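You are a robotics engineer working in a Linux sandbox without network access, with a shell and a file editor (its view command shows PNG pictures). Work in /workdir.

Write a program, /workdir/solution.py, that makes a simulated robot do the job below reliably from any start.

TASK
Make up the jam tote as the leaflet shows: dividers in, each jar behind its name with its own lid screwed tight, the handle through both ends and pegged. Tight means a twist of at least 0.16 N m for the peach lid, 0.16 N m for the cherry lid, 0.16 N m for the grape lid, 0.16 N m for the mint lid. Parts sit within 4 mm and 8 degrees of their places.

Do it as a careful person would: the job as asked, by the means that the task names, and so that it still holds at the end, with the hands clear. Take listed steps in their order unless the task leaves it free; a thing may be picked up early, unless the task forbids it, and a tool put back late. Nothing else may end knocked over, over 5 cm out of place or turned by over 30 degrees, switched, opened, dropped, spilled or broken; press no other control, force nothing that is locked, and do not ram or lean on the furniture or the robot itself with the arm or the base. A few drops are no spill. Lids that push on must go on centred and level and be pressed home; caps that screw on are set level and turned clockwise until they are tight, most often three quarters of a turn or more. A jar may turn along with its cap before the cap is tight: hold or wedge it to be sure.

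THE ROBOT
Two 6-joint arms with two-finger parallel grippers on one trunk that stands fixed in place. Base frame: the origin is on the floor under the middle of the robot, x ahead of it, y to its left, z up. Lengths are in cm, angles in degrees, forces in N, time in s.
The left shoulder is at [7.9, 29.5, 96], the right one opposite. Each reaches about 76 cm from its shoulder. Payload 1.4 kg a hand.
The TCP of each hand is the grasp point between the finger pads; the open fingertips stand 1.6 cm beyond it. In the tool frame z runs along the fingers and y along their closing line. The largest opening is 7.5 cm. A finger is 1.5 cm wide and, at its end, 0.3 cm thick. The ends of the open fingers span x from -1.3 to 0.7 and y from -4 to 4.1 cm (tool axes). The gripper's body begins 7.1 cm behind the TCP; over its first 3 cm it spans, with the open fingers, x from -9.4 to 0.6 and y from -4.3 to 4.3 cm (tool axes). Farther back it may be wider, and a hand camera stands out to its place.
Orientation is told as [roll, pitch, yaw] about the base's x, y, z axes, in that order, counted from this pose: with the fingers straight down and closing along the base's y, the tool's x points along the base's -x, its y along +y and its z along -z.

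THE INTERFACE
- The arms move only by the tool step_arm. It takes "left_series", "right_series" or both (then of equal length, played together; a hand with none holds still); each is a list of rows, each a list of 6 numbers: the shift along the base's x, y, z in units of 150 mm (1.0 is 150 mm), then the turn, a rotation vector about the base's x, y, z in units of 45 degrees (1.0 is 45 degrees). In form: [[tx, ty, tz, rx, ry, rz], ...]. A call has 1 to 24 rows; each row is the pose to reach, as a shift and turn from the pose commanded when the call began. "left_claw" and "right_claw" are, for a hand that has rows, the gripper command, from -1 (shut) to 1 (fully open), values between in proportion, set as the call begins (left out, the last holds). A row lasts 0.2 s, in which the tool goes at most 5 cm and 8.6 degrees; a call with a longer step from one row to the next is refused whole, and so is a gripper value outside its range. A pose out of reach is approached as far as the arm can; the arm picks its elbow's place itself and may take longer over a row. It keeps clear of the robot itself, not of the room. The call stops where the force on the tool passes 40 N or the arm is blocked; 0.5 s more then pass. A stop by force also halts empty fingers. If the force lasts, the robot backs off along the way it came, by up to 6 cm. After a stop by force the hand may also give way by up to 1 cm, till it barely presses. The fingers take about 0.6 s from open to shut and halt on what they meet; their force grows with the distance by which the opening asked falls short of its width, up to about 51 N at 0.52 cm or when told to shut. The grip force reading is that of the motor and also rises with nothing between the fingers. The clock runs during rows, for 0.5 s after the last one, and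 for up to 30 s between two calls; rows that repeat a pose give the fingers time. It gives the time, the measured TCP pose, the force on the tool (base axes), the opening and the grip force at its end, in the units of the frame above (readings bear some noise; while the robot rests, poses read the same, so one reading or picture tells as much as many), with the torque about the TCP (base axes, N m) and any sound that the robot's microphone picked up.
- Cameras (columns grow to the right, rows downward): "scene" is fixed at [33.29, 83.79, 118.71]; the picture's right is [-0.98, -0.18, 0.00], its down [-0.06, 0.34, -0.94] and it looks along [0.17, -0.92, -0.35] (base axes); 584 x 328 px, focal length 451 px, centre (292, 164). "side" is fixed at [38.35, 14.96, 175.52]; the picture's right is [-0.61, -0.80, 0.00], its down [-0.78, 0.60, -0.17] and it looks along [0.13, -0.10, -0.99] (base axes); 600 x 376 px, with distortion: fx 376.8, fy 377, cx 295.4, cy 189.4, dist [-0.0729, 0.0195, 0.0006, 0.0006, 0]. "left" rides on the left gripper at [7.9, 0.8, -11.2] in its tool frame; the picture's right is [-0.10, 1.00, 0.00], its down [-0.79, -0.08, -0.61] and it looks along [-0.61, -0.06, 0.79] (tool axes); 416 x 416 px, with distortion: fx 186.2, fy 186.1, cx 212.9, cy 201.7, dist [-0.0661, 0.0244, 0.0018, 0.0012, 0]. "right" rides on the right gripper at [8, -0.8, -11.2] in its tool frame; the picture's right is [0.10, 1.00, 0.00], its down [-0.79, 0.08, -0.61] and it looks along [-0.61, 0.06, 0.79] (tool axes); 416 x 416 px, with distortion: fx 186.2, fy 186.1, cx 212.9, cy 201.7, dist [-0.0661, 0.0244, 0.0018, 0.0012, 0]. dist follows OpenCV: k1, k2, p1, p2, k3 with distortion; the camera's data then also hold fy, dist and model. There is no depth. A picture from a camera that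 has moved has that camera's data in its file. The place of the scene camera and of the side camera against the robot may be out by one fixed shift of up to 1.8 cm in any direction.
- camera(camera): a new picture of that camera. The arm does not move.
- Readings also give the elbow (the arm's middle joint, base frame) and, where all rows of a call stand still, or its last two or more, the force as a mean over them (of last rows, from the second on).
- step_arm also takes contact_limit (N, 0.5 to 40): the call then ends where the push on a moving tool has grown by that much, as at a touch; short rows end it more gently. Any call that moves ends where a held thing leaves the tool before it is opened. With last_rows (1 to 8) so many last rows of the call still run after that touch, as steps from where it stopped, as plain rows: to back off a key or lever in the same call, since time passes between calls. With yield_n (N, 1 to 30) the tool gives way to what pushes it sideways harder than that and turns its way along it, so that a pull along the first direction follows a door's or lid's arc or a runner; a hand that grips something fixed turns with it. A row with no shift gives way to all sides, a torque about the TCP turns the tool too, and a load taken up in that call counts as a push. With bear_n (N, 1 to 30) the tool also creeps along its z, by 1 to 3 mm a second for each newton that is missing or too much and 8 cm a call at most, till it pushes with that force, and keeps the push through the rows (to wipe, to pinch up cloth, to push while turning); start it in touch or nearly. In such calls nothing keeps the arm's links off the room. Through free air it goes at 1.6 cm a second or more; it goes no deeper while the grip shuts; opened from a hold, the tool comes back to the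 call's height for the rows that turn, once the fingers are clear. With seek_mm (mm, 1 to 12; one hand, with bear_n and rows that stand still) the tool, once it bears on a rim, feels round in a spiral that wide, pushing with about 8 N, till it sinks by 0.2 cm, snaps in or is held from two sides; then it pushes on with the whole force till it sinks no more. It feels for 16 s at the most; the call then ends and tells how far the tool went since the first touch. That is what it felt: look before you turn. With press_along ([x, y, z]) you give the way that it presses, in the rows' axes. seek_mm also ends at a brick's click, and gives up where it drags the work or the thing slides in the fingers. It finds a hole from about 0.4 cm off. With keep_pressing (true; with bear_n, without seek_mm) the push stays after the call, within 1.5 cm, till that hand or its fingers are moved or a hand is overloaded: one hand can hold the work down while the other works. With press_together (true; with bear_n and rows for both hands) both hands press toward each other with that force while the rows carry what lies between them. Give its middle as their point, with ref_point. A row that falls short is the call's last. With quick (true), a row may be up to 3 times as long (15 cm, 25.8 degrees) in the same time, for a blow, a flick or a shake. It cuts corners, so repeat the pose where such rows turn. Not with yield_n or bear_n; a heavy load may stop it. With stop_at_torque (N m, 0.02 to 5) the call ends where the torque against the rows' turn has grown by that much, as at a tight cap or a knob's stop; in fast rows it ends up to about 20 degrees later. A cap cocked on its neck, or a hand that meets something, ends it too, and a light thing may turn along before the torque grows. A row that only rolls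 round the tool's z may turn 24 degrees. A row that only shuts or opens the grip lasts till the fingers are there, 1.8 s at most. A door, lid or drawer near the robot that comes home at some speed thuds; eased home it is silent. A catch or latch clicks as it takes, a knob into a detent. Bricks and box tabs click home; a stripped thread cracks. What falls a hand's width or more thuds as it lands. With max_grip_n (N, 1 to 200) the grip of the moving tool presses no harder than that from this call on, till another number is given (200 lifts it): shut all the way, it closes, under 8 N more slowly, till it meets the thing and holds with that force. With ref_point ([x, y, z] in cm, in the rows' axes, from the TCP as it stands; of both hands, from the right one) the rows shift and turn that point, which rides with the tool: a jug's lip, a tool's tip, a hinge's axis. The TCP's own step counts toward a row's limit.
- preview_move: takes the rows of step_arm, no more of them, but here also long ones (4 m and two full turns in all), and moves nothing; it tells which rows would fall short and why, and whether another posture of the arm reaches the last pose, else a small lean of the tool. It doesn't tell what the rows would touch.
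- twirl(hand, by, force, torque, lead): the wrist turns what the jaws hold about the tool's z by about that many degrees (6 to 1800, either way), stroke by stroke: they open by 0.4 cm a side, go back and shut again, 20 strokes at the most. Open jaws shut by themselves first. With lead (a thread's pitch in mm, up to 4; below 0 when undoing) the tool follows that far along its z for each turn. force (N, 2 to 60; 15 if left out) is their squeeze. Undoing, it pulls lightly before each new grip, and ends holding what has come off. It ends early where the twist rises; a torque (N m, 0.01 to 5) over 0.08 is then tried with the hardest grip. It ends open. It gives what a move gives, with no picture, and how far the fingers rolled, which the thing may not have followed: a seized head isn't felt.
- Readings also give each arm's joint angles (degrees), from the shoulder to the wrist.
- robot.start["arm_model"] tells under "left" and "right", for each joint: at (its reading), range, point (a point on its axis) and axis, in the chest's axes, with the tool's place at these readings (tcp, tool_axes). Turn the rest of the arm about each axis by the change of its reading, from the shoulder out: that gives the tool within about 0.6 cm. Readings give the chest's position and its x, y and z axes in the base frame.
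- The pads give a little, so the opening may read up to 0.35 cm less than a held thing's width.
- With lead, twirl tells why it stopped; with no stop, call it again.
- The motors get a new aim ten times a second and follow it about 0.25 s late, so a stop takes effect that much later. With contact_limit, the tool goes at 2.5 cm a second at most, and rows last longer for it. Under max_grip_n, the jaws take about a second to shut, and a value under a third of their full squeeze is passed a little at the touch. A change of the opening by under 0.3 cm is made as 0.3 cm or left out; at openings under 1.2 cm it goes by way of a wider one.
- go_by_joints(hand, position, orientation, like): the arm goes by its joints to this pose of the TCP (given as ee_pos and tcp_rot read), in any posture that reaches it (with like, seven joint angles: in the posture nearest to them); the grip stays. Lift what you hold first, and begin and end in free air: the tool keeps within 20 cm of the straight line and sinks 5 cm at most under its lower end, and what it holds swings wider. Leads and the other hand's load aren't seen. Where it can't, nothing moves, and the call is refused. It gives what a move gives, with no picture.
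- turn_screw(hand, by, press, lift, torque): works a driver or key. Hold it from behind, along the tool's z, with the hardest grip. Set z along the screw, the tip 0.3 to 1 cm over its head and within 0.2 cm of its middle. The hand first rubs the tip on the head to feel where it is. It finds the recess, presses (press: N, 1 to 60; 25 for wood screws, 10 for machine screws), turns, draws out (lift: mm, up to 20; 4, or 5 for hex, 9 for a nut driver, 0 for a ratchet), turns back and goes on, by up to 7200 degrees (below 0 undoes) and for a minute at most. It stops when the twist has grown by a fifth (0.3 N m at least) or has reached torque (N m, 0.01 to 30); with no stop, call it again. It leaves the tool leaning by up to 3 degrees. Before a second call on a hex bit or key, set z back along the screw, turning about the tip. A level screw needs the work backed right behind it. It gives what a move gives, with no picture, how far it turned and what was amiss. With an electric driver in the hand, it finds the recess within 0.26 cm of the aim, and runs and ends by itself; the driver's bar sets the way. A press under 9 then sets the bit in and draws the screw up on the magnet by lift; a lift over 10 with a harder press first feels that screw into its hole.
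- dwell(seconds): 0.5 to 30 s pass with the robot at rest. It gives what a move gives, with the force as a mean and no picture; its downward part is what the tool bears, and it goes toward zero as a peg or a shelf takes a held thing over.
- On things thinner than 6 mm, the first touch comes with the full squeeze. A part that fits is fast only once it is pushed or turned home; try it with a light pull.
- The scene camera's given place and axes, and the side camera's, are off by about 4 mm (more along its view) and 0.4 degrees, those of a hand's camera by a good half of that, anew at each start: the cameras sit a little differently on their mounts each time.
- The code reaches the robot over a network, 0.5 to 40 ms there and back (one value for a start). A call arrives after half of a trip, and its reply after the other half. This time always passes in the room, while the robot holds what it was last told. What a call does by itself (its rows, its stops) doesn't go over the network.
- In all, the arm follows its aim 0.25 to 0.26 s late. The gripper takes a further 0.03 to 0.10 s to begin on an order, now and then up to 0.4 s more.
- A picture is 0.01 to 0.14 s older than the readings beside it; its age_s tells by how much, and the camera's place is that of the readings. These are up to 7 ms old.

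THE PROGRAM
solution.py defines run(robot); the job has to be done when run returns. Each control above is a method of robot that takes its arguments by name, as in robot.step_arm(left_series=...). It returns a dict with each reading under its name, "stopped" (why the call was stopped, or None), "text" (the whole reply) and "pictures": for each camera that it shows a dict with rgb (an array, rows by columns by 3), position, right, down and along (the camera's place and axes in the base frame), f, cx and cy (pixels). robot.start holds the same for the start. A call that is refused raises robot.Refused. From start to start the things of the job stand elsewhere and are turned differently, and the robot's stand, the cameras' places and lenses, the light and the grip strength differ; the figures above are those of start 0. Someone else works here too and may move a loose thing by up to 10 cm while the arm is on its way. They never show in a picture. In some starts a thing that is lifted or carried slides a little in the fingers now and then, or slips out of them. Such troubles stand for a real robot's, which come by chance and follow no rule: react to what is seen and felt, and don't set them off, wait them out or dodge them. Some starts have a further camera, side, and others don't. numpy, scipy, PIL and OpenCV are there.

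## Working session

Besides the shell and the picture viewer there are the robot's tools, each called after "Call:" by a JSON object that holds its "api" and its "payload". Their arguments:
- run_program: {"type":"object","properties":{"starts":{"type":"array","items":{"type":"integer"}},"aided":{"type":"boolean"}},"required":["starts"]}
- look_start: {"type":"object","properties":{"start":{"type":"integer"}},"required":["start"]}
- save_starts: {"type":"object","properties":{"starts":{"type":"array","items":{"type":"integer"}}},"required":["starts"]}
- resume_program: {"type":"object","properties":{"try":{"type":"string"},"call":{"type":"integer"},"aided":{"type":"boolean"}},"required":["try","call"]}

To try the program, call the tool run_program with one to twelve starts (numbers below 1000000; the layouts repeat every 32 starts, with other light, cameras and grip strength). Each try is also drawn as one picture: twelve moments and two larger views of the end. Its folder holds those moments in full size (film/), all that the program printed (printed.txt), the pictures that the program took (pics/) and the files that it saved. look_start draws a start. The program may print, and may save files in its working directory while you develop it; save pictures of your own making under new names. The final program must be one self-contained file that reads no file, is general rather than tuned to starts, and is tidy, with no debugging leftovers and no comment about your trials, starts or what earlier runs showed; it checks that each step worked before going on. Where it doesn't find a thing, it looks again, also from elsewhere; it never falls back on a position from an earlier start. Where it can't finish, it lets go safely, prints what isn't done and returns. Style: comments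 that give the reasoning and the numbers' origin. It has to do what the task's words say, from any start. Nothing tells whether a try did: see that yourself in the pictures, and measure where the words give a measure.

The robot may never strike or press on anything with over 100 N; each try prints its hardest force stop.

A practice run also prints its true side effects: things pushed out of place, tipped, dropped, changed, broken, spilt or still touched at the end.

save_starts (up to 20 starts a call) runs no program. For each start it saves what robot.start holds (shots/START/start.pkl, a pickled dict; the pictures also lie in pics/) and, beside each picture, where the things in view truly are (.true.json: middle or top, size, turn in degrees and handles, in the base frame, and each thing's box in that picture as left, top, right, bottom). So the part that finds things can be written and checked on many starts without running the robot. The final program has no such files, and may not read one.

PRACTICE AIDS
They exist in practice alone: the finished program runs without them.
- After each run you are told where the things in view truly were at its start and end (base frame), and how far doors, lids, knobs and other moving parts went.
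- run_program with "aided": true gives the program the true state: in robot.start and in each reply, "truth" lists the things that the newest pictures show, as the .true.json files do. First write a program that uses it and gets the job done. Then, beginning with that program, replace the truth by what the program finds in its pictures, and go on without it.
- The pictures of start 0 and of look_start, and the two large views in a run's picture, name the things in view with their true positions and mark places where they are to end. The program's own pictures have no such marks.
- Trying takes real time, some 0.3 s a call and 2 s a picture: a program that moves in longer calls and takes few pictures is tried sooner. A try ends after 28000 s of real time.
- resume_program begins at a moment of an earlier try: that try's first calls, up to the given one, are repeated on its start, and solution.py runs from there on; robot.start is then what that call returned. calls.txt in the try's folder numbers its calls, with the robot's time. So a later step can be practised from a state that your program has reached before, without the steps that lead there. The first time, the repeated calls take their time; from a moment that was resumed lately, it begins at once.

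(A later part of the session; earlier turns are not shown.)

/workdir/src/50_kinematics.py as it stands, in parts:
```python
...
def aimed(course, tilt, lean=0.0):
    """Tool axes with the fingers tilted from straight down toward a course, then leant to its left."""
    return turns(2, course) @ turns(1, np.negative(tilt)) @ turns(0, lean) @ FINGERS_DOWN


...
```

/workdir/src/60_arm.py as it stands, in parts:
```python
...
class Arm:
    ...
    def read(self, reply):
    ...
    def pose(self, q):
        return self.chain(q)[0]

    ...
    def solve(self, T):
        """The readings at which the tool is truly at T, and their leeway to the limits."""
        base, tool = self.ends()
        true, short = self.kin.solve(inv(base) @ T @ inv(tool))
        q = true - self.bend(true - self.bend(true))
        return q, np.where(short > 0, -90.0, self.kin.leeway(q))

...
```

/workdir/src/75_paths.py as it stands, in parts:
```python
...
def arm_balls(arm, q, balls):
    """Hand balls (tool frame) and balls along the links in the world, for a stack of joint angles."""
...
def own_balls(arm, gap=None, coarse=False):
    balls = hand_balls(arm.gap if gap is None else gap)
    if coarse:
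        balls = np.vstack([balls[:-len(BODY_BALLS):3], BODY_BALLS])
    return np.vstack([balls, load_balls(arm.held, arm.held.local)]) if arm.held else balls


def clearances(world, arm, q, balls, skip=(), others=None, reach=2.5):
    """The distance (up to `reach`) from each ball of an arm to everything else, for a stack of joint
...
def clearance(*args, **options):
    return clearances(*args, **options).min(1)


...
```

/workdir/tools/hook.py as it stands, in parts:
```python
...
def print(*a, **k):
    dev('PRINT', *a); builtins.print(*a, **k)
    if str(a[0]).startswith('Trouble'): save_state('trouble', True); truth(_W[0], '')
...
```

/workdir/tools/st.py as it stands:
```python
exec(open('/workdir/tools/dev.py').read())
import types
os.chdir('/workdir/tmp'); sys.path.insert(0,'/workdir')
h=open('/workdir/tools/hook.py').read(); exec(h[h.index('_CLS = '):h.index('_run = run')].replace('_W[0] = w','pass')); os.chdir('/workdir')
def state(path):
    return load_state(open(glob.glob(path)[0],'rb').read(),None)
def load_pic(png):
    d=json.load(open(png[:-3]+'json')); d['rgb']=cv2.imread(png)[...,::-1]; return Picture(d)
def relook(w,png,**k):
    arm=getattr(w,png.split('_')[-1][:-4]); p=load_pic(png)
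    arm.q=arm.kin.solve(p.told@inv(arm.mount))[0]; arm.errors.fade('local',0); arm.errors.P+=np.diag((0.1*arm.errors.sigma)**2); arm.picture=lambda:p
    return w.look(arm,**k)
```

View /workdir/tmp/a.png

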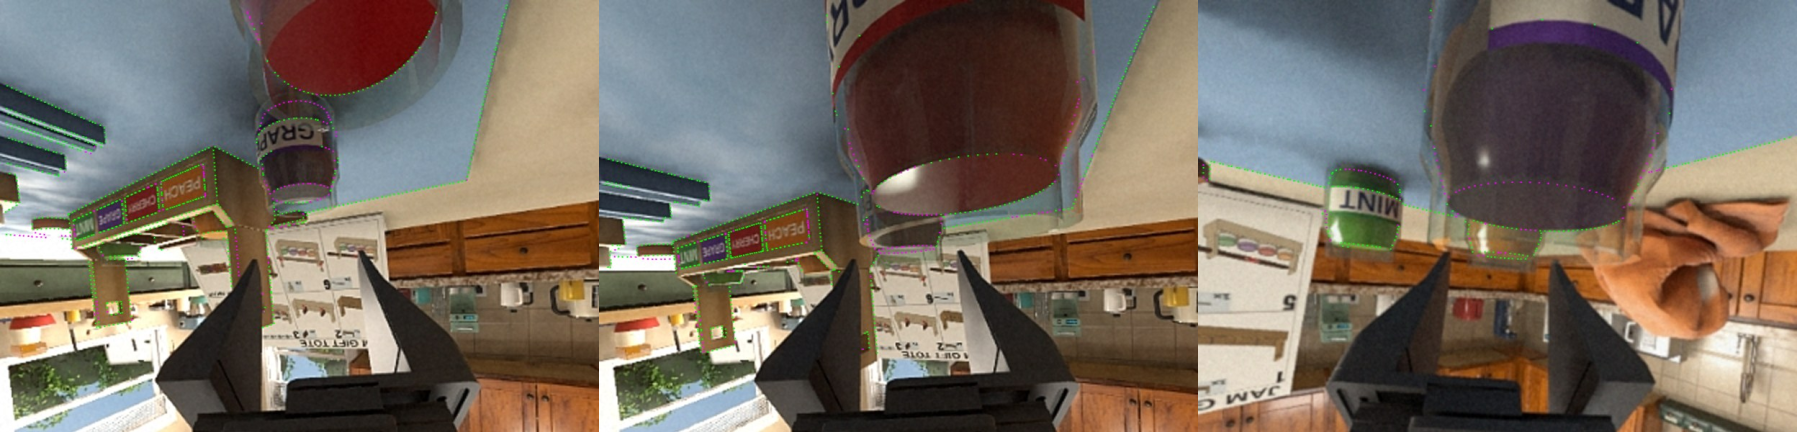

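```bash
cd /workdir && cat > tmp/t3.py <<'EOF'
exec(open('/workdir/tools/st.py').read())
for f in ('034_start108/state_0081','034_start108/state_0089','034_start108/state_0093','034_start106/state_0149','034_start106/state_0169','034_start106/state_0179','034_start106/state_0183'):
    w=state('/workdir/runs/'+f+'*'); a=w.right
    print(f,a.q,a.T[:3,3],'F',a.force,'payload',a.lags['payload'],'fric',a.lags['friction'],'cmd-q',a.kin.solve(a.command)[0]-a.q, 'lagup',a.lag(a.q,np.array([0,-1,1,-1,0,0])))
    c=clearances(w,a,a.q,own_balls(a),others=[]); print('   min clear',c.min(),c.argmin(),c.shape, 'links',c[0,-14:].min())
print(a.kin.low,a.kin.high)
EOF
OMP_NUM_THREADS=1 python3 tmp/t3.py; sed -n 78,82p runs/034_start108/calls.txt; awk -F'[][]' '$2>=136 && $2<=150' runs/034_start106/moves.txt | cut -c1-270; ls runs/034_start108/film
```

```text
034_start108/state_0081 [ 40.15 -19.83  33.57  18.56   4.68   4.4 ] [ 4.45 21.78  5.84] F [ 0.8  0.6 -0.7] payload [1.05] fric [0.58 0.58 0.57 0.83 0.93 0.92] cmd-q [0. 0. 0. 0. 0. 0.] lagup [ 0.   -2.77  0.62 -1.94  0.03  0.01]
   min clear 0.08821490078914795 220 (1, 294) links 2.5
034_start108/state_0089 [ 40.22 -20.32  33.32  19.8    4.71   4.44] [ 4.28 21.75  6.21] F [-0.4  0.1 -0.8] payload [1.05] fric [0.58 0.58 0.57 0.83 0.93 0.92] cmd-q [0. 0. 0. 0. 0. 0.] lagup [ 0.   -2.77  0.63 -1.93  0.03  0.01]
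   min clear 0.3760624833285062 223 (1, 294) links 2.5
034_start108/state_0093 [ 40.21 -21.63  32.39  22.74   4.69   4.42] [ 4.09 21.63  7.54] F [-0.3 -0.4 -0.8] payload [1.05] fric [0.58 0.58 0.57 0.83 0.93 0.92] cmd-q [0. 0. 0. 0. 0. 0.] lagup [ 0.   -2.76  0.63 -1.94  0.03  0.01]
   min clear 1.6955592393278138 221 (1, 294) links 2.5
034_start106/state_0149 [ 39.68 -21.62  38.06  12.9    2.5    3.13] [ 4.53 21.98  5.37] F [ 3.6  1.8 -0.4] payload [0.1] fric [0.64 0.6  0.55 0.81 1.02 0.84] cmd-q [-0.53 -2.76  1.26 -1.15 -0.92 -0.78] lagup [ 0.   -2.27  0.88 -0.9   0.   -0.  ]
   min clear 0.5657056537985503 10 (1, 232) links 2.5
034_start106/state_0169 [ 39.97 -22.69  38.46  13.13   2.67   3.13] [ 4.4  22.25  6.31] F [-0.6  1.5 -1.8] payload [1.05] fric [0.64 0.58 0.53 0.81 1.03 0.83] cmd-q [0. 0. 0. 0. 0. 0.] lagup [ 0.   -2.75  0.44 -2.17  0.02  0.01]
   min clear 0.4632485058926381 230 (1, 294) links 2.5
034_start106/state_0179 [ 39.87 -22.75  38.63  14.     2.33   3.17] [ 4.16 22.03  6.  ] F [ 1.6 -0.1 -1.4] payload [1.05] fric [0.64 0.58 0.53 0.81 1.03 0.83] cmd-q [0. 0. 0. 0. 0. 0.] lagup [ 0.   -2.74  0.44 -2.15  0.01  0.01]
   min clear 0.09895389623555051 219 (1, 294) links 2.5
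034_start106/state_0183 [ 39.69 -22.79  36.99  16.05   1.75   3.12] [ 4.25 22.05  6.61] F [ 0.7  1.4 -1.2] payload [1.05] fric [0.64 0.58 0.53 0.81 1.03 0.83] cmd-q [0. 0. 0. 0. 0. 0.] lagup [ 0.   -2.75  0.44 -2.14  0.01  0.01]
   min clear 0.6923775890859387 219 (1, 294) links 2.5
[-148.02 -178.02   26.    -74.24  -88.   -117.99] [172.98  27.98 161.25 101.76  88.   118.01]
78 133.9 s step_arm
79 134.0 s camera
80 136.2 s step_arm
81 138.3 s step_arm
82 139.0 s go_by_joints
[136] r q [ 39.9 -22.6  38.7  13.    2.7   3.1] asked [-1.4  -0.74  6.01 -5.58 -1.38 -0.75] first [-0.39 -0.3   1.84 -1.63 -0.38 -0.21] miss [ 0.   -0.4   0.19  0.21 -0.02 -0.15] j - xyz miss [-0.03 -0.03  0.26] F [ 2.6  3.2 -0.4]
[138] r q [ 39.9 -22.1  37.9  12.5   4.3   4.7] asked [ 0.    1.32 -2.48  0.72  1.67  1.6 ] first [ 0.    1.32 -2.48  0.72  1.67  1.6 ] miss [-0.04 -0.74  1.64 -1.17 -0.13  0.03] j 011111 xyz miss [-0.12 -0.1   0.02] F [-4.  -2.3  1.1]
[139] r q [ 39.8 -22.1  39.5  13.    2.7   3.2] asked [ 0.04 -0.06  0.56  0.07 -1.17 -1.53] first [ 0.02 -0.03  0.31  0.04 -0.65 -0.84] miss [-0.13  0.02  1.05  0.36 -0.35  0.02] j 011111 xyz miss [-0.39 -0.42 -0.87] F [ 3.2  3.4 -1.6]
[140] r q [ 39.8 -22.1  37.5  12.9   2.7   5. ] asked [ 0.    0.76 -3.19  0.77  0.    1.74] first [ 0.    0.76 -3.19  0.77  0.    1.74] miss [ 0.02 -0.8   1.22 -0.83 -0.01  0.08] j 011101 xyz miss [-0.08 -0.01  0.29] F [-4.  -2.6  0.5]
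[141] r q [ 39.8 -21.8  38.6  12.3   2.7   3.6] asked [-0.02  0.    0.98 -0.27  0.01 -1.58] first [-0.01  0.    0.54 -0.15  0.01 -0.87] miss [ 0.03  0.39  0.1  -0.34 -0.03  0.11] j 011101 xyz miss [-0.06  0.01 -0.41] F [0.  0.9 0.3]
[142] r q [ 39.8 -21.6  36.4  13.4   2.8   4.7] asked [ 0.    0.43 -2.29  1.41  0.    1.12] first [ 0.    0.43 -2.29  1.41  0.    1.12] miss [-0.   -0.26  0.14 -0.33  0.12  0.01] j 011101 xyz miss [0.1  0.04 0.3 ] F [-4.1 -2.8 -0.3]
[143] r q [ 39.7 -21.8  38.5  12.3   2.8   3.4] asked [ 0.   -0.54  2.06 -0.77 -0.12 -1.51] first [ 0.   -0.3   1.13 -0.42 -0.06 -0.83] miss [-0.08  0.32  0.03 -0.36  0.11  0.17] j 011101 xyz miss [ 0.09 -0.09 -0.27] F [ 3.6  4.6 -0.3]
[144] r q [ 39.8 -22.1  38.3  12.7   3.9   4.6] asked [ 0.    0.48 -2.21  1.46  0.9   1.37] first [ 0.    0.48 -2.21  1.46  0.9   1.37] miss [ 0.04 -0.75  1.99 -0.99  0.16 -0.1 ] j 011111 xyz miss [-0.26 -0.25 -0.26] F [-3.8 -2.6  1.5]
[145] r q [ 39.6 -22.3  39.6  12.2   2.3   3.1] asked [-0.04 -0.05  0.21 -0.11 -1.46 -1.4 ] first [-0.02 -0.03  0.12 -0.06 -0.81 -0.77] miss [-0.12 -0.19  1.13 -0.41 -0.13 -0.1 ] j 011111 xyz miss [-0.17 -0.29 -0.46] F [ 4.3  3.4 -1.4]
[146] r q [ 40.6 -21.4  36.1  14.    4.    3.1] asked [ 0.82  0.99 -3.31  1.51  1.76  0.  ] first [ 0.82  0.99 -3.31  1.51  1.76  0.  ] miss [ 0.2  -0.11 -0.16  0.29 -0.08  0.02] j 111110 xyz miss [-0.16  0.21  0.15] F [-3.5 -3.   1.3]
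[147] r q [ 39.8 -21.7  38.3  12.6   2.8   3. ] asked [-0.8  -0.69  2.36 -1.39 -1.22 -0.02] first [-0.44 -0.38  1.3  -0.76 -0.67 -0.01] miss [-0.07  0.45 -0.22  0.04  0.04 -0.08] j 111110 xyz miss [ 0.04 -0.1  -0.37] F [ 4.1  4.  -0.6]
[148] r q [ 39.8 -21.2  35.7  14.1   3.7   4.8] asked [ 0.    0.36 -1.98  1.09  1.04  1.68] first [ 0.    0.36 -1.98  1.09  1.04  1.68] miss [ 0.    0.16 -0.58  0.39 -0.09  0.05] j 011111 xyz miss [0.04 0.08 0.12] F [-4.6 -2.8  0.7]
[149] r q [ 39.7 -21.6  38.1  12.9   2.5   3.1] asked [-0.   -0.96  2.78 -1.49 -1.21 -1.55] first [-0.   -0.53  1.53 -0.82 -0.67 -0.85] miss [-0.07  0.5  -0.45  0.27 -0.01 -0.1 ] j 011111 xyz miss [ 0.04 -0.08 -0.33] F [ 3.6  1.8 -0.4]
[150] l q [  3.5 -93.2  71.9  97.2   2.1  14.8] asked [ -0.28   6.56 -19.82  13.25  -0.07  -0.28] first [-0.04  0.73 -2.5   1.77 -0.01 -0.04] miss [-0.    0.1   0.41  0.21  0.   -0.24] j - xyz miss [-0.18 -0.03 -0.22] F [-0.9  1.3 -1.5]
00_0s.png
01_19s.png
02_45s.png
03_66s.png
04_93s.png
05_114s.png
06_144s.png
07_171s.png
08_216s.png
09_259s.png
10_326s.png
11_379s.png
```

```bash
cd /workdir
grep -v "TRUTH\|STATE" runs/034_start104/dev.txt | awk -F'[][]' '$2>=345' | cut -c1-210 | head -42;  grep -B3 -A6 "no place" runs/034_start105/dev.txt | grep -v "TRUTH\|STATE" | cut -c1-200
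```

```text
[346] settle calls 6 0.1s (True, array([ 0.02,  0.06,  0.22,  0.08, -0.3 ,  0.01]))
[350] look True 0.5s l 0.76/833 [-0.01  0.   -0.  ] r 0.69/828 [ 0.01 -0.03 -0.03] | peach jar 0.00/0 [ 0.01 -0.09 -0.    0.03 -0.02 -0.04] | peach lid 0.79/91 [ 0.01 -0.1  -0.    0.08 -0.08 -0.04]
[350] centred [-0.1 -0.3] REL -113.0 44.0 [55.8, 2.9, 78.0] 80.3 0 [([55.9, -4.7, 81.1], -90.0)]
[353] look True 0.5s l 0.73/795 [-0. -0. -0.] r 0.73/1103 [-0.01  0.02 -0.03] | peach jar 0.00/0 [-0.04 -0.   -0.   -0.05  0.02 -0.05] | peach lid 0.75/100 [-0.04  0.    0.01 -0.1   0.04 -0.05]
[355] settle calls 2 0.0s (True, array([ 0.19, -0.07,  0.06, -0.03, -0.24, -0.25]))
[359] look True 0.6s l 0.73/797 [-0.    0.01 -0.  ] r 0.73/1136 [0.03 0.   0.06] | peach jar 0.00/0 [-0.12  0.09 -0.   -0.04 -0.02  0.15] | peach lid 0.70/105 [-0.13  0.1  -0.01 -0.07 -0.12  0.15]
[359] centred [-0.19 -0.13] REL -113.0 45.0 [55.6, 3.1, 78.0] 80.3 0 [([55.8, -4.7, 81.1], -90.0)]
[362] travel calls 1 0.1s right at [-11.46 -22.81   5.13] course -0 tilt 55 q [  5. -68. 134. -28.   3.   1.] err [0.15 0.15 0.14]
[363] look True 0.2s r 0.80/819 [-0.05  0.03 -0.02] | mint lid 0.79/69 [ 0.    0.01  0.    0.01 -0.05 -0.  ]
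[365] look True 0.2s r 0.79/653 [ 0.02 -0.03  0.03] | mint lid 0.88/45 [-0.    0.01 -0.01  0.01 -0.03 -0.  ]
[367] settle calls 2 0.0s (True, array([-0.08, -0.1 ,  0.04,  0.28,  0.29, -0.14]))
[370] pick calls 10 0.7s right mint lid gap 4.46
[371] travel calls 1 0.0s left at [-25.2  36.   26.2] course -10 tilt 15 q [  6. -98.  90.  84.   6.  12.] err [-0.08  0.13 -0.07]
[373] travel calls 2 0.6s right at [-0.77 -6.39 11.43] course -50 tilt 55 q [ 33. -29.  34.  77.  53.  76.] err [-0.01  0.1   0.19]
[374] look True 0.3s r 0.79/1121 [-0.02 -0.04 -0.06] | tote 0.81/531 [ 0.02 -0.01  0.    0.    0.03 -0.01] | mint jar 0.73/46 [ 0.04  0.01  0.    0.01 -0.   -0.01] | mint lid 0.78/27 [ 0.02 -0.03 -0.01 -0.41 -0
[374] PRINT Trouble (set the mint lid on): no place for the left camera
[377] TEXT ['left hand out of reach, approached as far as the arm can: row 3 (row 3: joint 4 at its end (1 is at the shoulder); short by 0.4 cm and 0.0 degrees)']
[379] travel calls 3 0.0s left at [-3.89 14.42 13.79] course 48 tilt 23 q [-11. -41.  47.  73.  22. -62.] err [-0.07 -0.    0.09]
[380] look True 0.3s l 0.62/1175 [-0.1   0.04  0.04] | tote 0.53/586 [-0.02  0.03  0.01 -0.06  0.01 -0.03]
[380] recover calls 6 0.6s 
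[380] travel TROUBLE no free way for the left arm
[380] PRINT Trouble (set the mint lid on): no free way for the left arm
[382] travel calls 1 0.0s left at [-6.16 15.2  15.22] course 39 tilt 18 q [-12. -39.  39.  85.  20. -53.] err [ 0.13  0.18 -0.03]
[383] look True 0.5s l 0.60/1027 [0.01 0.07 0.01] | tote 0.47/517 [-0.01 -0.01  0.01  0.08  0.    0.11]
[383] recover calls 3 0.7s 
[383] travel TROUBLE no free way for the left arm
[383] PRINT Trouble (set the mint lid on): no free way for the left arm
[385] look True 0.2s l 0.60/1020 [0.   0.01 0.01] | tote 0.48/515 [0.   0.03 0.01 0.02 0.05 0.09]
[385] recover calls 2 0.5s 
[385] travel TROUBLE no free way for the left arm
[385] PRINT Trouble (set the mint lid on): no free way for the left arm
[387] look True 0.2s l 0.61/1009 [0.   0.01 0.  ] | tote 0.49/512 [-0.    0.    0.01  0.01  0.01  0.05]
[387] recover calls 2 0.4s 
[387] travel TROUBLE no free way for the left arm
[387] PRINT Trouble (set the mint lid on): no free way for the left arm
[389] look True 0.2s l 0.61/1002 [-0.  0.  0.] | tote 0.49/512 [-0.   -0.01  0.    0.05 -0.06 -0.13]
[389] recover calls 2 0.4s 
[389] travel TROUBLE no free way for the left arm
[389] PRINT Trouble (set the mint lid on): no free way for the left arm
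[390] travel calls 1 0.0s left at [-25.2  36.   26.2] course -10 tilt 15 q [  6. -98.  91.  83.   6.  12.] err [-0.08  0.08  0.06]
[392] travel calls 2 0.1s right at [-12.99  14.03   7.5 ] course 31 tilt 55 q [ 50. -50.  90.  -3.  14.   9.] err [ 0.17 -0.17  0.01]
[393] look True 0.2s r 0.79/799 [-0.    0.03 -0.04] | mint lid 0.73/26 [ 0.01  0.04 -0.07  0.13 -0.31 -0.03]
[382] travel calls 1 0.0s left at [-26.47  35.9   26.2 ] course -8 tilt 15 q [   6. -102.   92.   83.    4.   11.] err [-0.61 -0.01 -0.72]
[384] travel calls 2 0.9s right at [-0.96 -5.63  9.88] course -50 tilt 55 q [ 34. -28.  35.  76.  55.  80.] err [-0.05 -0.03  0.1 ]
[385] look True 0.3s r 0.79/1239 [ 0.02 -0.05  0.02] | tote 0.84/631 [ 0.03 -0.    0.   -0.    0.05  0.03] | mint jar 0.77/40 [ 0.02  0.02 -0.   -0.03  0.    0.03] | mint lid 0.58/31 [ 0.03 -0.02  0.0
[385] PRINT Trouble (set the mint lid on): no place for the left camera
[389] travel calls 2 0.0s left at [-3.96 19.11 14.22] course 43 tilt 25 q [ -6. -44.  52.  71.  24. -51.] err [-0.04 -0.04  0.  ]
[390] look True 0.2s l 0.73/1113 [-0.05  0.1   0.04] | tote 0.64/535 [-0.04  0.09  0.01 -0.02  0.1   0.12]
[390] recover calls 5 0.5s 
[391] travel calls 1 0.0s right at [-1.07 -5.6   9.93] course -45 tilt 55 q [ 34. -35.  48.  62.  54.  72.] err [-0.07  0.06 -0.2 ]
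```

```bash
cd /workdir && cat > tmp/t4.py <<'EOF'
exec(open('/workdir/tools/st.py').read())
print(sorted(os.path.basename(f) for f in glob.glob('/workdir/runs/034_start104/*trouble*')))
for f in ('0380','0383'):
    w=state(f'/workdir/runs/034_start104/state_{f}*'); a=w.left
    T = a.base @ pose((31, a.sign * 32, 101), aimed(-a.sign * 10, 15)); goal=a.solve(T)[0]
    balls=own_balls(a,coarse=True)
    q=np.linspace(a.q,goal,16)
    print(a.q,w.right.q,goal); print(' all',clearance(w,a,q,balls)); print(' no other',clearance(w,a,q,balls,others=[]))
    print(' ball',clearances(w,a,q,balls).argmin(1),len(balls))
    print(arm_balls(w.right,w.right.q,balls)[0][0,-14:].round(0).tolist())
EOF
OMP_NUM_THREADS=1 python3 tmp/t4.py
```

```text
['state_0374_trouble.pkl', 'state_0380_trouble.pkl', 'state_0383_trouble.pkl', 'state_0385_trouble.pkl', 'state_0387_trouble.pkl', 'state_0389_trouble.pkl']
[-11.37 -40.52  46.85  72.62  22.37 -61.81] [ 32.84 -29.02  34.65  77.19  52.9   75.67] [  5.85 -98.15  90.55  83.32   5.85  12.54]
 all [ 1.79  2.5   2.5   2.5   2.5   2.5   2.5   2.5   2.5   2.5   2.5   2.5   2.5   2.5   1.37 -0.49]
 no other [ 1.79  2.5   2.5   2.5   2.5   2.5   2.5   2.5   2.5   2.5   2.5   2.5   2.5   2.5   1.37 -0.49]
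 ball [33  0  0  0  0  0  0  0  0  0  0  0  0  0 93 93] 89
[[-40.0, -18.0, 27.0], [-36.0, -16.0, 30.0], [-33.0, -14.0, 32.0], [-30.0, -12.0, 34.0], [-30.0, -12.0, 40.0], [-26.0, -9.0, 38.0], [-23.0, -7.0, 37.0], [-19.0, -5.0, 36.0], [-16.0, -3.0, 34.0], [-12.0, -1.0, 33.0], [-9.0, 2.0, 31.0], [-8.0, 2.0, 24.0], [-5.0, 4.0, 25.0], [-3.0, 6.0, 25.0]]
[-12.49 -38.92  39.1   85.18  19.89 -53.44] [ 32.9  -28.89  34.63  77.23  52.94  75.67] [  5.8  -98.13  90.55  83.32   5.92  12.68]
 all [ 2.5   2.5   2.5   2.5   2.5   2.5   2.5   2.5   2.5   2.5   2.5   2.5   2.5   2.5   1.37 -0.49]
 no other [ 2.5   2.5   2.5   2.5   2.5   2.5   2.5   2.5   2.5   2.5   2.5   2.5   2.5   2.5   1.37 -0.49]
 ball [ 0  0  0  0  0  0  0  0  0  0  0  0  0  0 93 93] 89
[[-40.0, -18.0, 27.0], [-36.0, -16.0, 29.0], [-33.0, -14.0, 32.0], [-30.0, -12.0, 34.0], [-29.0, -12.0, 40.0], [-26.0, -9.0, 38.0], [-23.0, -7.0, 37.0], [-19.0, -5.0, 35.0], [-16.0, -3.0, 34.0], [-12.0, -0.0, 33.0], [-9.0, 2.0, 31.0], [-8.0, 2.0, 24.0], [-5.0, 4.0, 24.0], [-3.0, 6.0, 25.0]]
```

```bash
cd /workdir; n=$(grep -n "STATE put-the-handle" runs/034_start102/dev.txt | cut -d: -f1); tail -n +$((n-32)) runs/034_start102/dev.txt | grep -v "TRUTH\|travel" | cut -c1-260 | head -52
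```

```text
[827] look True 0.1s r 0.92/411 [-0.01  0.03 -0.02] | handle 0.96/209 [-0.13 -0.28  0.    0.04  0.04 -0.03]
[829] look True 0.1s r 0.90/363 [0.01 0.02 0.02] | handle 0.96/207 [ 0.    0.   -0.    0.02 -0.    0.03]
[831] settle calls 2 0.0s (True, array([-0.07,  0.09, -0.  ,  0.35, -0.04,  0.37]))
[834] pick calls 11 0.6s right handle gap 1.72
[838] look True 0.4s r 0.81/353 [0.01 0.07 0.04] l 0.79/1113 [-0.   -0.02  0.08] | tote 0.81/495 [ 0.04  0.01 -0.   -0.1   0.11  0.18] | handle 0.92/301 [ 0.09  0.07  0.03 -0.1  -0.06  0.42]
[838] bar -1.0 near 3.56 far 3.41 y 26.67 [ 0.08 -0.    3.66 -0.39 -0.64  0.03] 1.72 [-1.4  0.5 -0.3] [0. 0. 0. 0. 0. 0.]
[844] look True 0.4s r 0.81/397 [-0.05  0.01 -0.12] l 0.80/1141 [-0.01 -0.01  0.  ] | tote 0.82/493 [-0.02 -0.    0.   -0.05  0.04 -0.02] | handle 0.94/319 [-0.03  0.01 -0.15  0.02  0.46 -0.01]
[844] bar -1.0 near 0.11 far 0.13 y 25.14 [-0.02 -0.   -0.09 -0.02  0.29  0.08] 1.72 [ 2.7 -2.3 -0.8] [ 0.03  0.13  0.09 -0.14  0.3   0.01]
[847] look True 0.4s r 0.81/394 [-0.    0.01 -0.01] l 0.80/1140 [-0.01 -0.   -0.  ] | tote 0.82/489 [-0.01 -0.01  0.   -0.    0.01  0.02] | handle 0.94/328 [ 0.01  0.02 -0.   -0.07 -0.02 -0.13]
[847] bar -1.0 near 0.09 far 0.12 y 23.98 [-0.   -0.   -0.08 -0.06  0.36 -0.06] 1.72 [ 3.  -2.6 -0.9] [ 0.03  0.13  0.09 -0.14  0.3   0.01]
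[851] look True 0.2s r 0.83/364 [ 0.02 -0.14 -0.01] l 0.86/397 [-0.01  0.03 -0.07] | tote 0.86/86 [-0.03 -0.02  0.   -0.06  0.03 -0.29] | handle 0.98/197 [ 0.05 -0.15 -0.08 -0.18 -0.33  0.04]
[851] bar -1.0 near 0.21 far 0.16 y 20.60 [ 0.21 -0.   -0.12 -0.03 -0.18  0.25] 1.72 [ 2.6 -1.7 -1.3] [ 0.03  0.13  0.09 -0.14  0.3   0.01]
[855] look True 0.3s r 0.94/385 [-0.04  0.1  -0.05] l 0.86/401 [ 0.01  0.02 -0.01] | tote 0.81/136 [-0.01  0.02  0.   -0.02  0.03  0.06] | handle 0.98/210 [-0.05  0.09 -0.01  0.22  0.09  0.12]
[855] bar -1.0 near 0.13 far 0.13 y 13.72 [ 0.02 -0.   -0.13  0.09  0.21 -0.16] 1.72 [ 2.1 -1.3 -0.1] [ 0.03  0.13  0.09 -0.14  0.3   0.01]
[859] look True 0.3s r 0.88/778 [ 0.04  0.01 -0.04] l 0.88/495 [-0.01 -0.01 -0.  ] | tote 0.89/431 [ 0.01  0.01 -0.01  0.23  0.01  0.25] | handle 0.95/284 [ 0.09 -0.01 -0.12 -0.4  -0.02 -0.3 ]
[859] bar -1.0 near 0.10 far 0.48 y 7.02 [ 0.09 -0.   -0.14 -0.83 -0.19 -0.55] 1.72 [ 3.1 -1.2 -1.3] [ 0.03  0.13  0.09 -0.14  0.3   0.01]
[862] look True 0.4s r 0.88/872 [0.04 0.01 0.04] l 0.88/511 [-0.01 -0.01 -0.01] | tote 0.90/476 [ 0.01  0.01 -0.01  0.04 -0.01  0.1 ] | handle 0.96/318 [ 0.06  0.01  0.04 -0.01 -0.08 -0.14]
[862] bar -1.0 near 0.08 far 0.26 y 5.00 [ 0.09  0.   -0.1  -0.32 -0.09 -0.37] 1.72 [ 0.4 -1.2 -0.3] [ 0.03  0.13  0.09 -0.14  0.3   0.01]
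[870] look True 0.4s r 0.87/932 [-0.01 -0.01 -0.05] l 0.89/532 [-0.   -0.01 -0.  ] | tote 0.89/523 [ 0.01 -0.01 -0.   -0.03 -0.   -0.04] | handle 0.97/327 [-0.01 -0.   -0.07 -0.19  0.04 -0.13]
[870] bar -1.0 near 0.06 far 0.29 y 3.70 [ 0.07  0.   -0.11 -0.56  0.15 -0.24] 1.72 [ 3.1 -1.3 -1.1] [ 0.11  0.15  0.13 -0.21 -0.13 -0.1 ]
[874] look True 0.4s r 0.87/950 [-0.01  0.01 -0.03] l 0.89/538 [ 0.01 -0.01  0.01] | tote 0.89/539 [-0.    0.   -0.    0.   -0.01 -0.01] | handle 0.97/328 [-0.01  0.01 -0.04 -0.02  0.12 -0.01]
[874] bar -1.0 near 0.08 far 0.08 y 3.50 [-0.    0.   -0.05  0.19 -0.15  0.32] 1.72 [ 2.5 -0.9 -1.1] [ 0.09 -0.06  0.22  0.04  0.08 -0.05]
[877] look True 0.4s r 0.86/1010 [ 0.02 -0.02  0.  ] l 0.90/533 [-0. -0. -0.] | tote 0.89/570 [ 0.   -0.01  0.   -0.03  0.02 -0.01] | handle 0.98/331 [ 0.08 -0.02 -0.02 -0.11 -0.05 -0.3 ]
[877] bar -1.0 near 0.12 far 0.14 y 2.45 [ 0.08 -0.   -0.09 -0.05 -0.19 -0.04] 1.72 [ 1.6 -1.1 -0.5] [ 0.09 -0.06  0.22  0.04  0.08 -0.05]
[880] look True 0.5s r 0.85/1089 [-0.01  0.02  0.01] l 0.90/563 [ 0.   -0.01  0.01] | tote 0.88/572 [-0.02  0.    0.    0.01 -0.01 -0.02] | handle 0.97/371 [-0.    0.05 -0.01 -0.15 -0.01 -0.09]
[880] bar -1.0 near 0.02 far 0.18 y 0.07 [ 0.06 -0.   -0.07 -0.32  0.14 -0.27] 1.72 [ 2.3 -1.1 -1.1] [ 0.09 -0.06  0.22  0.04  0.08 -0.05]
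[884] look True 0.4s r 0.87/974 [0.02 0.01 0.02] l 0.90/560 [-0.    0.01  0.  ] | tote 0.89/551 [ 0.03  0.   -0.   -0.02  0.01  0.03] | handle 0.96/358 [ 0.03 -0.   -0.05 -0.09 -0.07 -0.03]
[884] verify handle [ 0.   -0.08 -0.15] 0.10250781491557198 (0.9601520432031724, 358)
[884] STATE put-the-handle-through-both-ends
[887] look True 0.2s r 0.75/1193 [ 0.01  0.01 -0.  ] | peg 0.91/19 [-0.05 -0.03  0.    0.   -0.    0.  ]
[889] look True 0.2s r 0.78/894 [-0.03  0.02 -0.01] | peg 0.65/18 [-0.03 -0.01  0.   -0.01  0.    0.  ]
[891] settle calls 2 0.0s (True, array([ 0.06, -0.01,  0.03,  0.04, -0.26,  0.09]))
[894] pick calls 10 0.7s right peg gap 1.13
[897] look True 0.1s r 0.90/389 [ 0.04 -0.    0.06] | tote 0.84/125 [ 0.01  0.   -0.    0.   -0.01  0.12] | handle 0.98/136 [ 0.01  0.01 -0.01 -0.    0.53  0.09] | peg 0.65/27 [ 0.06 -0.    0.08  0.01 -0.08 -0.06]
[902] look True 0.3s r 0.90/434 [-0.02  0.03 -0.05] l 0.86/566 [ 0.01 -0.07  0.08] | tote 0.81/320 [-0.02 -0.04  0.    0.   -0.03  0.02] | handle 0.95/311 [-0.03 -0.03  0.    0.05 -0.15  0.07] | peg 0.67/37 [-0.02  0.14 -0.03 -0.1   0.29  0.06]
[908] settle calls 6 0.1s (False, array([0.11, 0.05, 0.21, 0.41, 0.01, 1.25]))
[909] dipped [-0.15 -0.03  0.38 -0.6   0.57 -1.27] 0.75
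[909] set_in calls 10 0.4s 
[910] press_home calls 1 0.0s (np.True_, array([-0.05, -0.05, -0.08, -0.34,  0.01, -0.13]))
[911] TEXT ['heard: thud']
[914] look True 0.8s r 0.85/288 [-0.   -0.02 -0.02] l 0.85/595 [-0.02 -0.   -0.01] | tote 0.79/286 [ 0.01 -0.02 -0.   -0.08 -0.03 -0.02] | peg 0.13/30 [ 0.03  0.01 -0.27 -0.23  0.05 -0.01]
[916] look True 0.5s r 0.83/1065 [0.01 0.03 0.01] | peg 0.05/19 [ 0.03 -0.02  0.01  0.04  0.12 -0.12]
[916] verify peg [-0.   -0.   -0.03] 0.11302564687986616 (0.04791029113198863, 19)
[916] PRINT Trouble (peg the handle's left end): the peg does not show in its place
[916] STATE trouble
[918] look True 0.3s r 0.81/1634 [-0.02  0.04 -0.  ] | tote 0.83/950 [ 0.05 -0.03  0.    0.01 -0.    0.07]
[918] recover calls 2 0.5s 
[921] look True 0.2s l 0.73/878 [-0.01  0.06  0.03]
[924] look True 0.2s r 0.82/1001 [-0.   -0.04  0.02]
[927] look True 0.2s l 0.77/985 [-0.05  0.02  0.01]
[930] look True 0.1s r 0.80/712 [0.01 0.06 0.  ]
[932] look True 0.1s r 0.83/367 [ 0.02 -0.01 -0.01]
```

```bash
cd /workdir && python3 - <<'EOF'
import cv2,numpy as np
ims=[cv2.imread(f'runs/034_start102/look{n:04d}.jpg') for n in (902,914)]
cv2.imwrite('tmp/a.png',np.vstack(ims))
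EOF
awk -F'[][]' '$2>=899 && $2<=912' runs/034_start102/moves.txt | cut -c1-270; grep TRUTH runs/034_start102/dev.txt | tail -6 | grep -o "^\[[0-9]*\]\|handle bar[^;]*;\|handle peg[^;]*;" | tr '\n' ' '
```

```text
[899] l q [-16.7 -54.   59.7  51.7  -8.5 -40.2] asked [-19.99  38.71 -11.8  -43.81 -12.84 -49.19] first [-1.21  2.34 -0.71 -2.64 -0.77 -2.97] miss [ 0.08  0.11 -0.06 -0.43  0.06  0.02] j - xyz miss [0.19 0.   0.01] F [-2.1  1.   0.2]
[900] r q [ 28.3 -42.5  62.9  10.7 -37.9 -19.7] asked [ 2.39  6.8  -6.78 -0.61  1.55  2.11] first [ 0.41  1.1  -1.02 -0.19  0.27  0.37] miss [-0.03  0.02  0.3  -0.97  0.06 -0.11] j - xyz miss [0.15 0.02 0.04] F [-3.7 -2.   1. ]
[903] r q [ 28.3 -41.9  60.9  12.2 -37.7 -21.9] asked [ 0.    0.64 -1.96  1.71  0.   -2.27] first [ 0.    0.64 -1.96  1.71  0.   -2.27] miss [ 0.04 -0.05  0.01 -0.17  0.2   0.01] j 011101 xyz miss [0.06 0.03 0.08] F [-2.8 -1.3 -0.1]
[904] r q [ 28.5 -42.6  63.1  11.3 -37.6 -20.3] asked [-0.04 -0.75  2.19 -0.93 -0.2   1.49] first [-0.02 -0.41  1.2  -0.51 -0.11  0.82] miss [ 0.21  0.02  0.02 -0.01  0.31  0.15] j 011101 xyz miss [-0.08  0.13 -0.06] F [ 2.2  1.9 -0.1]
[905] r q [ 28.5 -42.6  63.4  11.  -37.7 -20.6] asked [ 0.    0.    0.    0.   -0.46 -0.38] first [ 0.    0.    0.    0.   -0.46 -0.38] miss [ 0.05 -0.01  0.27 -0.24  0.37  0.06] j 000011 xyz miss [ 0.01 -0.04 -0.13] F [ 4.   1.6 -0.8]
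[906] r q [ 28.5 -42.6  63.4  11.2 -36.5 -19.2] asked [-0.05  0.01 -0.27  0.24  0.93  1.44] first [-0.03  0.01 -0.15  0.13  0.51  0.79] miss [ 0.05 -0.02  0.25 -0.09  0.25 -0.08] j 000011 xyz miss [-0.04 -0.04 -0.14] F [3.7 1.  0.1]
[907] r q [ 28.5 -42.4  62.2  10.9 -36.5 -20.3] asked [ 0.    0.23 -1.12 -0.4   0.   -1.28] first [ 0.    0.23 -1.12 -0.4   0.   -1.28] miss [-0.02 -0.05 -0.07  0.07 -0.06  0.26] j 011101 xyz miss [-0.    0.    0.08] F [-1.8 -0.9 -0.5]
[908] r q [ 28.6 -43.2  64.8   9.5 -36.4 -19. ] asked [ 0.02 -0.75  2.27 -1.17  0.06  1.24] first [ 0.01 -0.41  1.25 -0.64  0.03  0.68] miss [ 0.03  0.01  0.37 -0.2   0.07 -0.  ] j 011101 xyz miss [-0.1  -0.04 -0.21] F [ 2.8  1.8 -0.9]
[909] r q [ 28.6 -42.6  64.8   9.5 -36.5 -18.9] asked [0.   0.81 0.   0.   0.   0.  ] first [0.   0.81 0.   0.   0.   0.  ] miss [ 0.01 -0.23 -0.06  0.   -0.04  0.14] j 010000 xyz miss [0.02 0.05 0.28] F [-1.  -0.4  2.1]
[910] r q [ 28.4 -41.7  64.5   8.8 -37.5 -19.8] asked [-0.26  1.02 -0.38 -1.   -1.42 -0.74] first [-0.16  0.64 -0.23 -0.64 -0.9  -0.47] miss [ 0.09 -0.08  0.09  0.26  0.34 -0.16] j - xyz miss [-0.05 -0.03 -0.08] F [-2.3 -0.5 -0.2]
[912] r q [ 26.8 -47.8  60.7  19.2 -39.2 -21. ] asked [-1.56 -6.1  -3.62 10.39 -1.31 -1.09] first [-0.21 -0.97 -0.27  1.33 -0.18 -0.15] miss [ 0.07 -0.21  0.15  0.02  0.16 -0.05] j - xyz miss [-0.05  0.01  0.09] F [ 0.6  0.9 -1.3]
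[916] handle bar [55.8, -2.6, 85.4] yaw -90.0 tilt 0; handle peg [57.9, 27.4, 74.7] yaw 159.0 tilt 90; handle peg [45.5, -12.2, 76.6] yaw -90.0 tilt 0; [943] handle bar [55.8, -2.6, 85.4] yaw -90.0 tilt 0; handle peg [57.9, 27.4, 74.7] yaw 159.0 tilt 90; handle peg [45.5, -12.2, 76.6] yaw -90.0 tilt 0; [972] handle bar [55.8, -2.6, 85.4] yaw -90.0 tilt 0; handle peg [57.9, 27.4, 74.7] yaw 159.0 tilt 90; handle peg [45.5, -12.2, 76.6] yaw -90.0 tilt 0; [1000] handle bar [55.9, -2.8, 85.4] yaw -91.0 tilt 0; handle peg [57.9, 27.4, 74.7] yaw 159.0 tilt 90; handle peg [45.5, -12.2, 76.6] yaw -90.0 tilt 0; [1030] handle bar [55.9, -2.8, 85.4] yaw -91.0 tilt 0; handle peg [57.9, 27.4, 74.7] yaw 159.0 tilt 90; handle peg [45.5, -12.2, 76.6] yaw -90.0 tilt 0; [1060] handle bar [55.9, -2.8, 85.4] yaw -91.0 tilt 0; handle peg [57.9, 27.4, 74.7] yaw 159.0 tilt 90; handle peg [45.5, -12.2, 76.6] yaw -90.0 tilt 0; 
```

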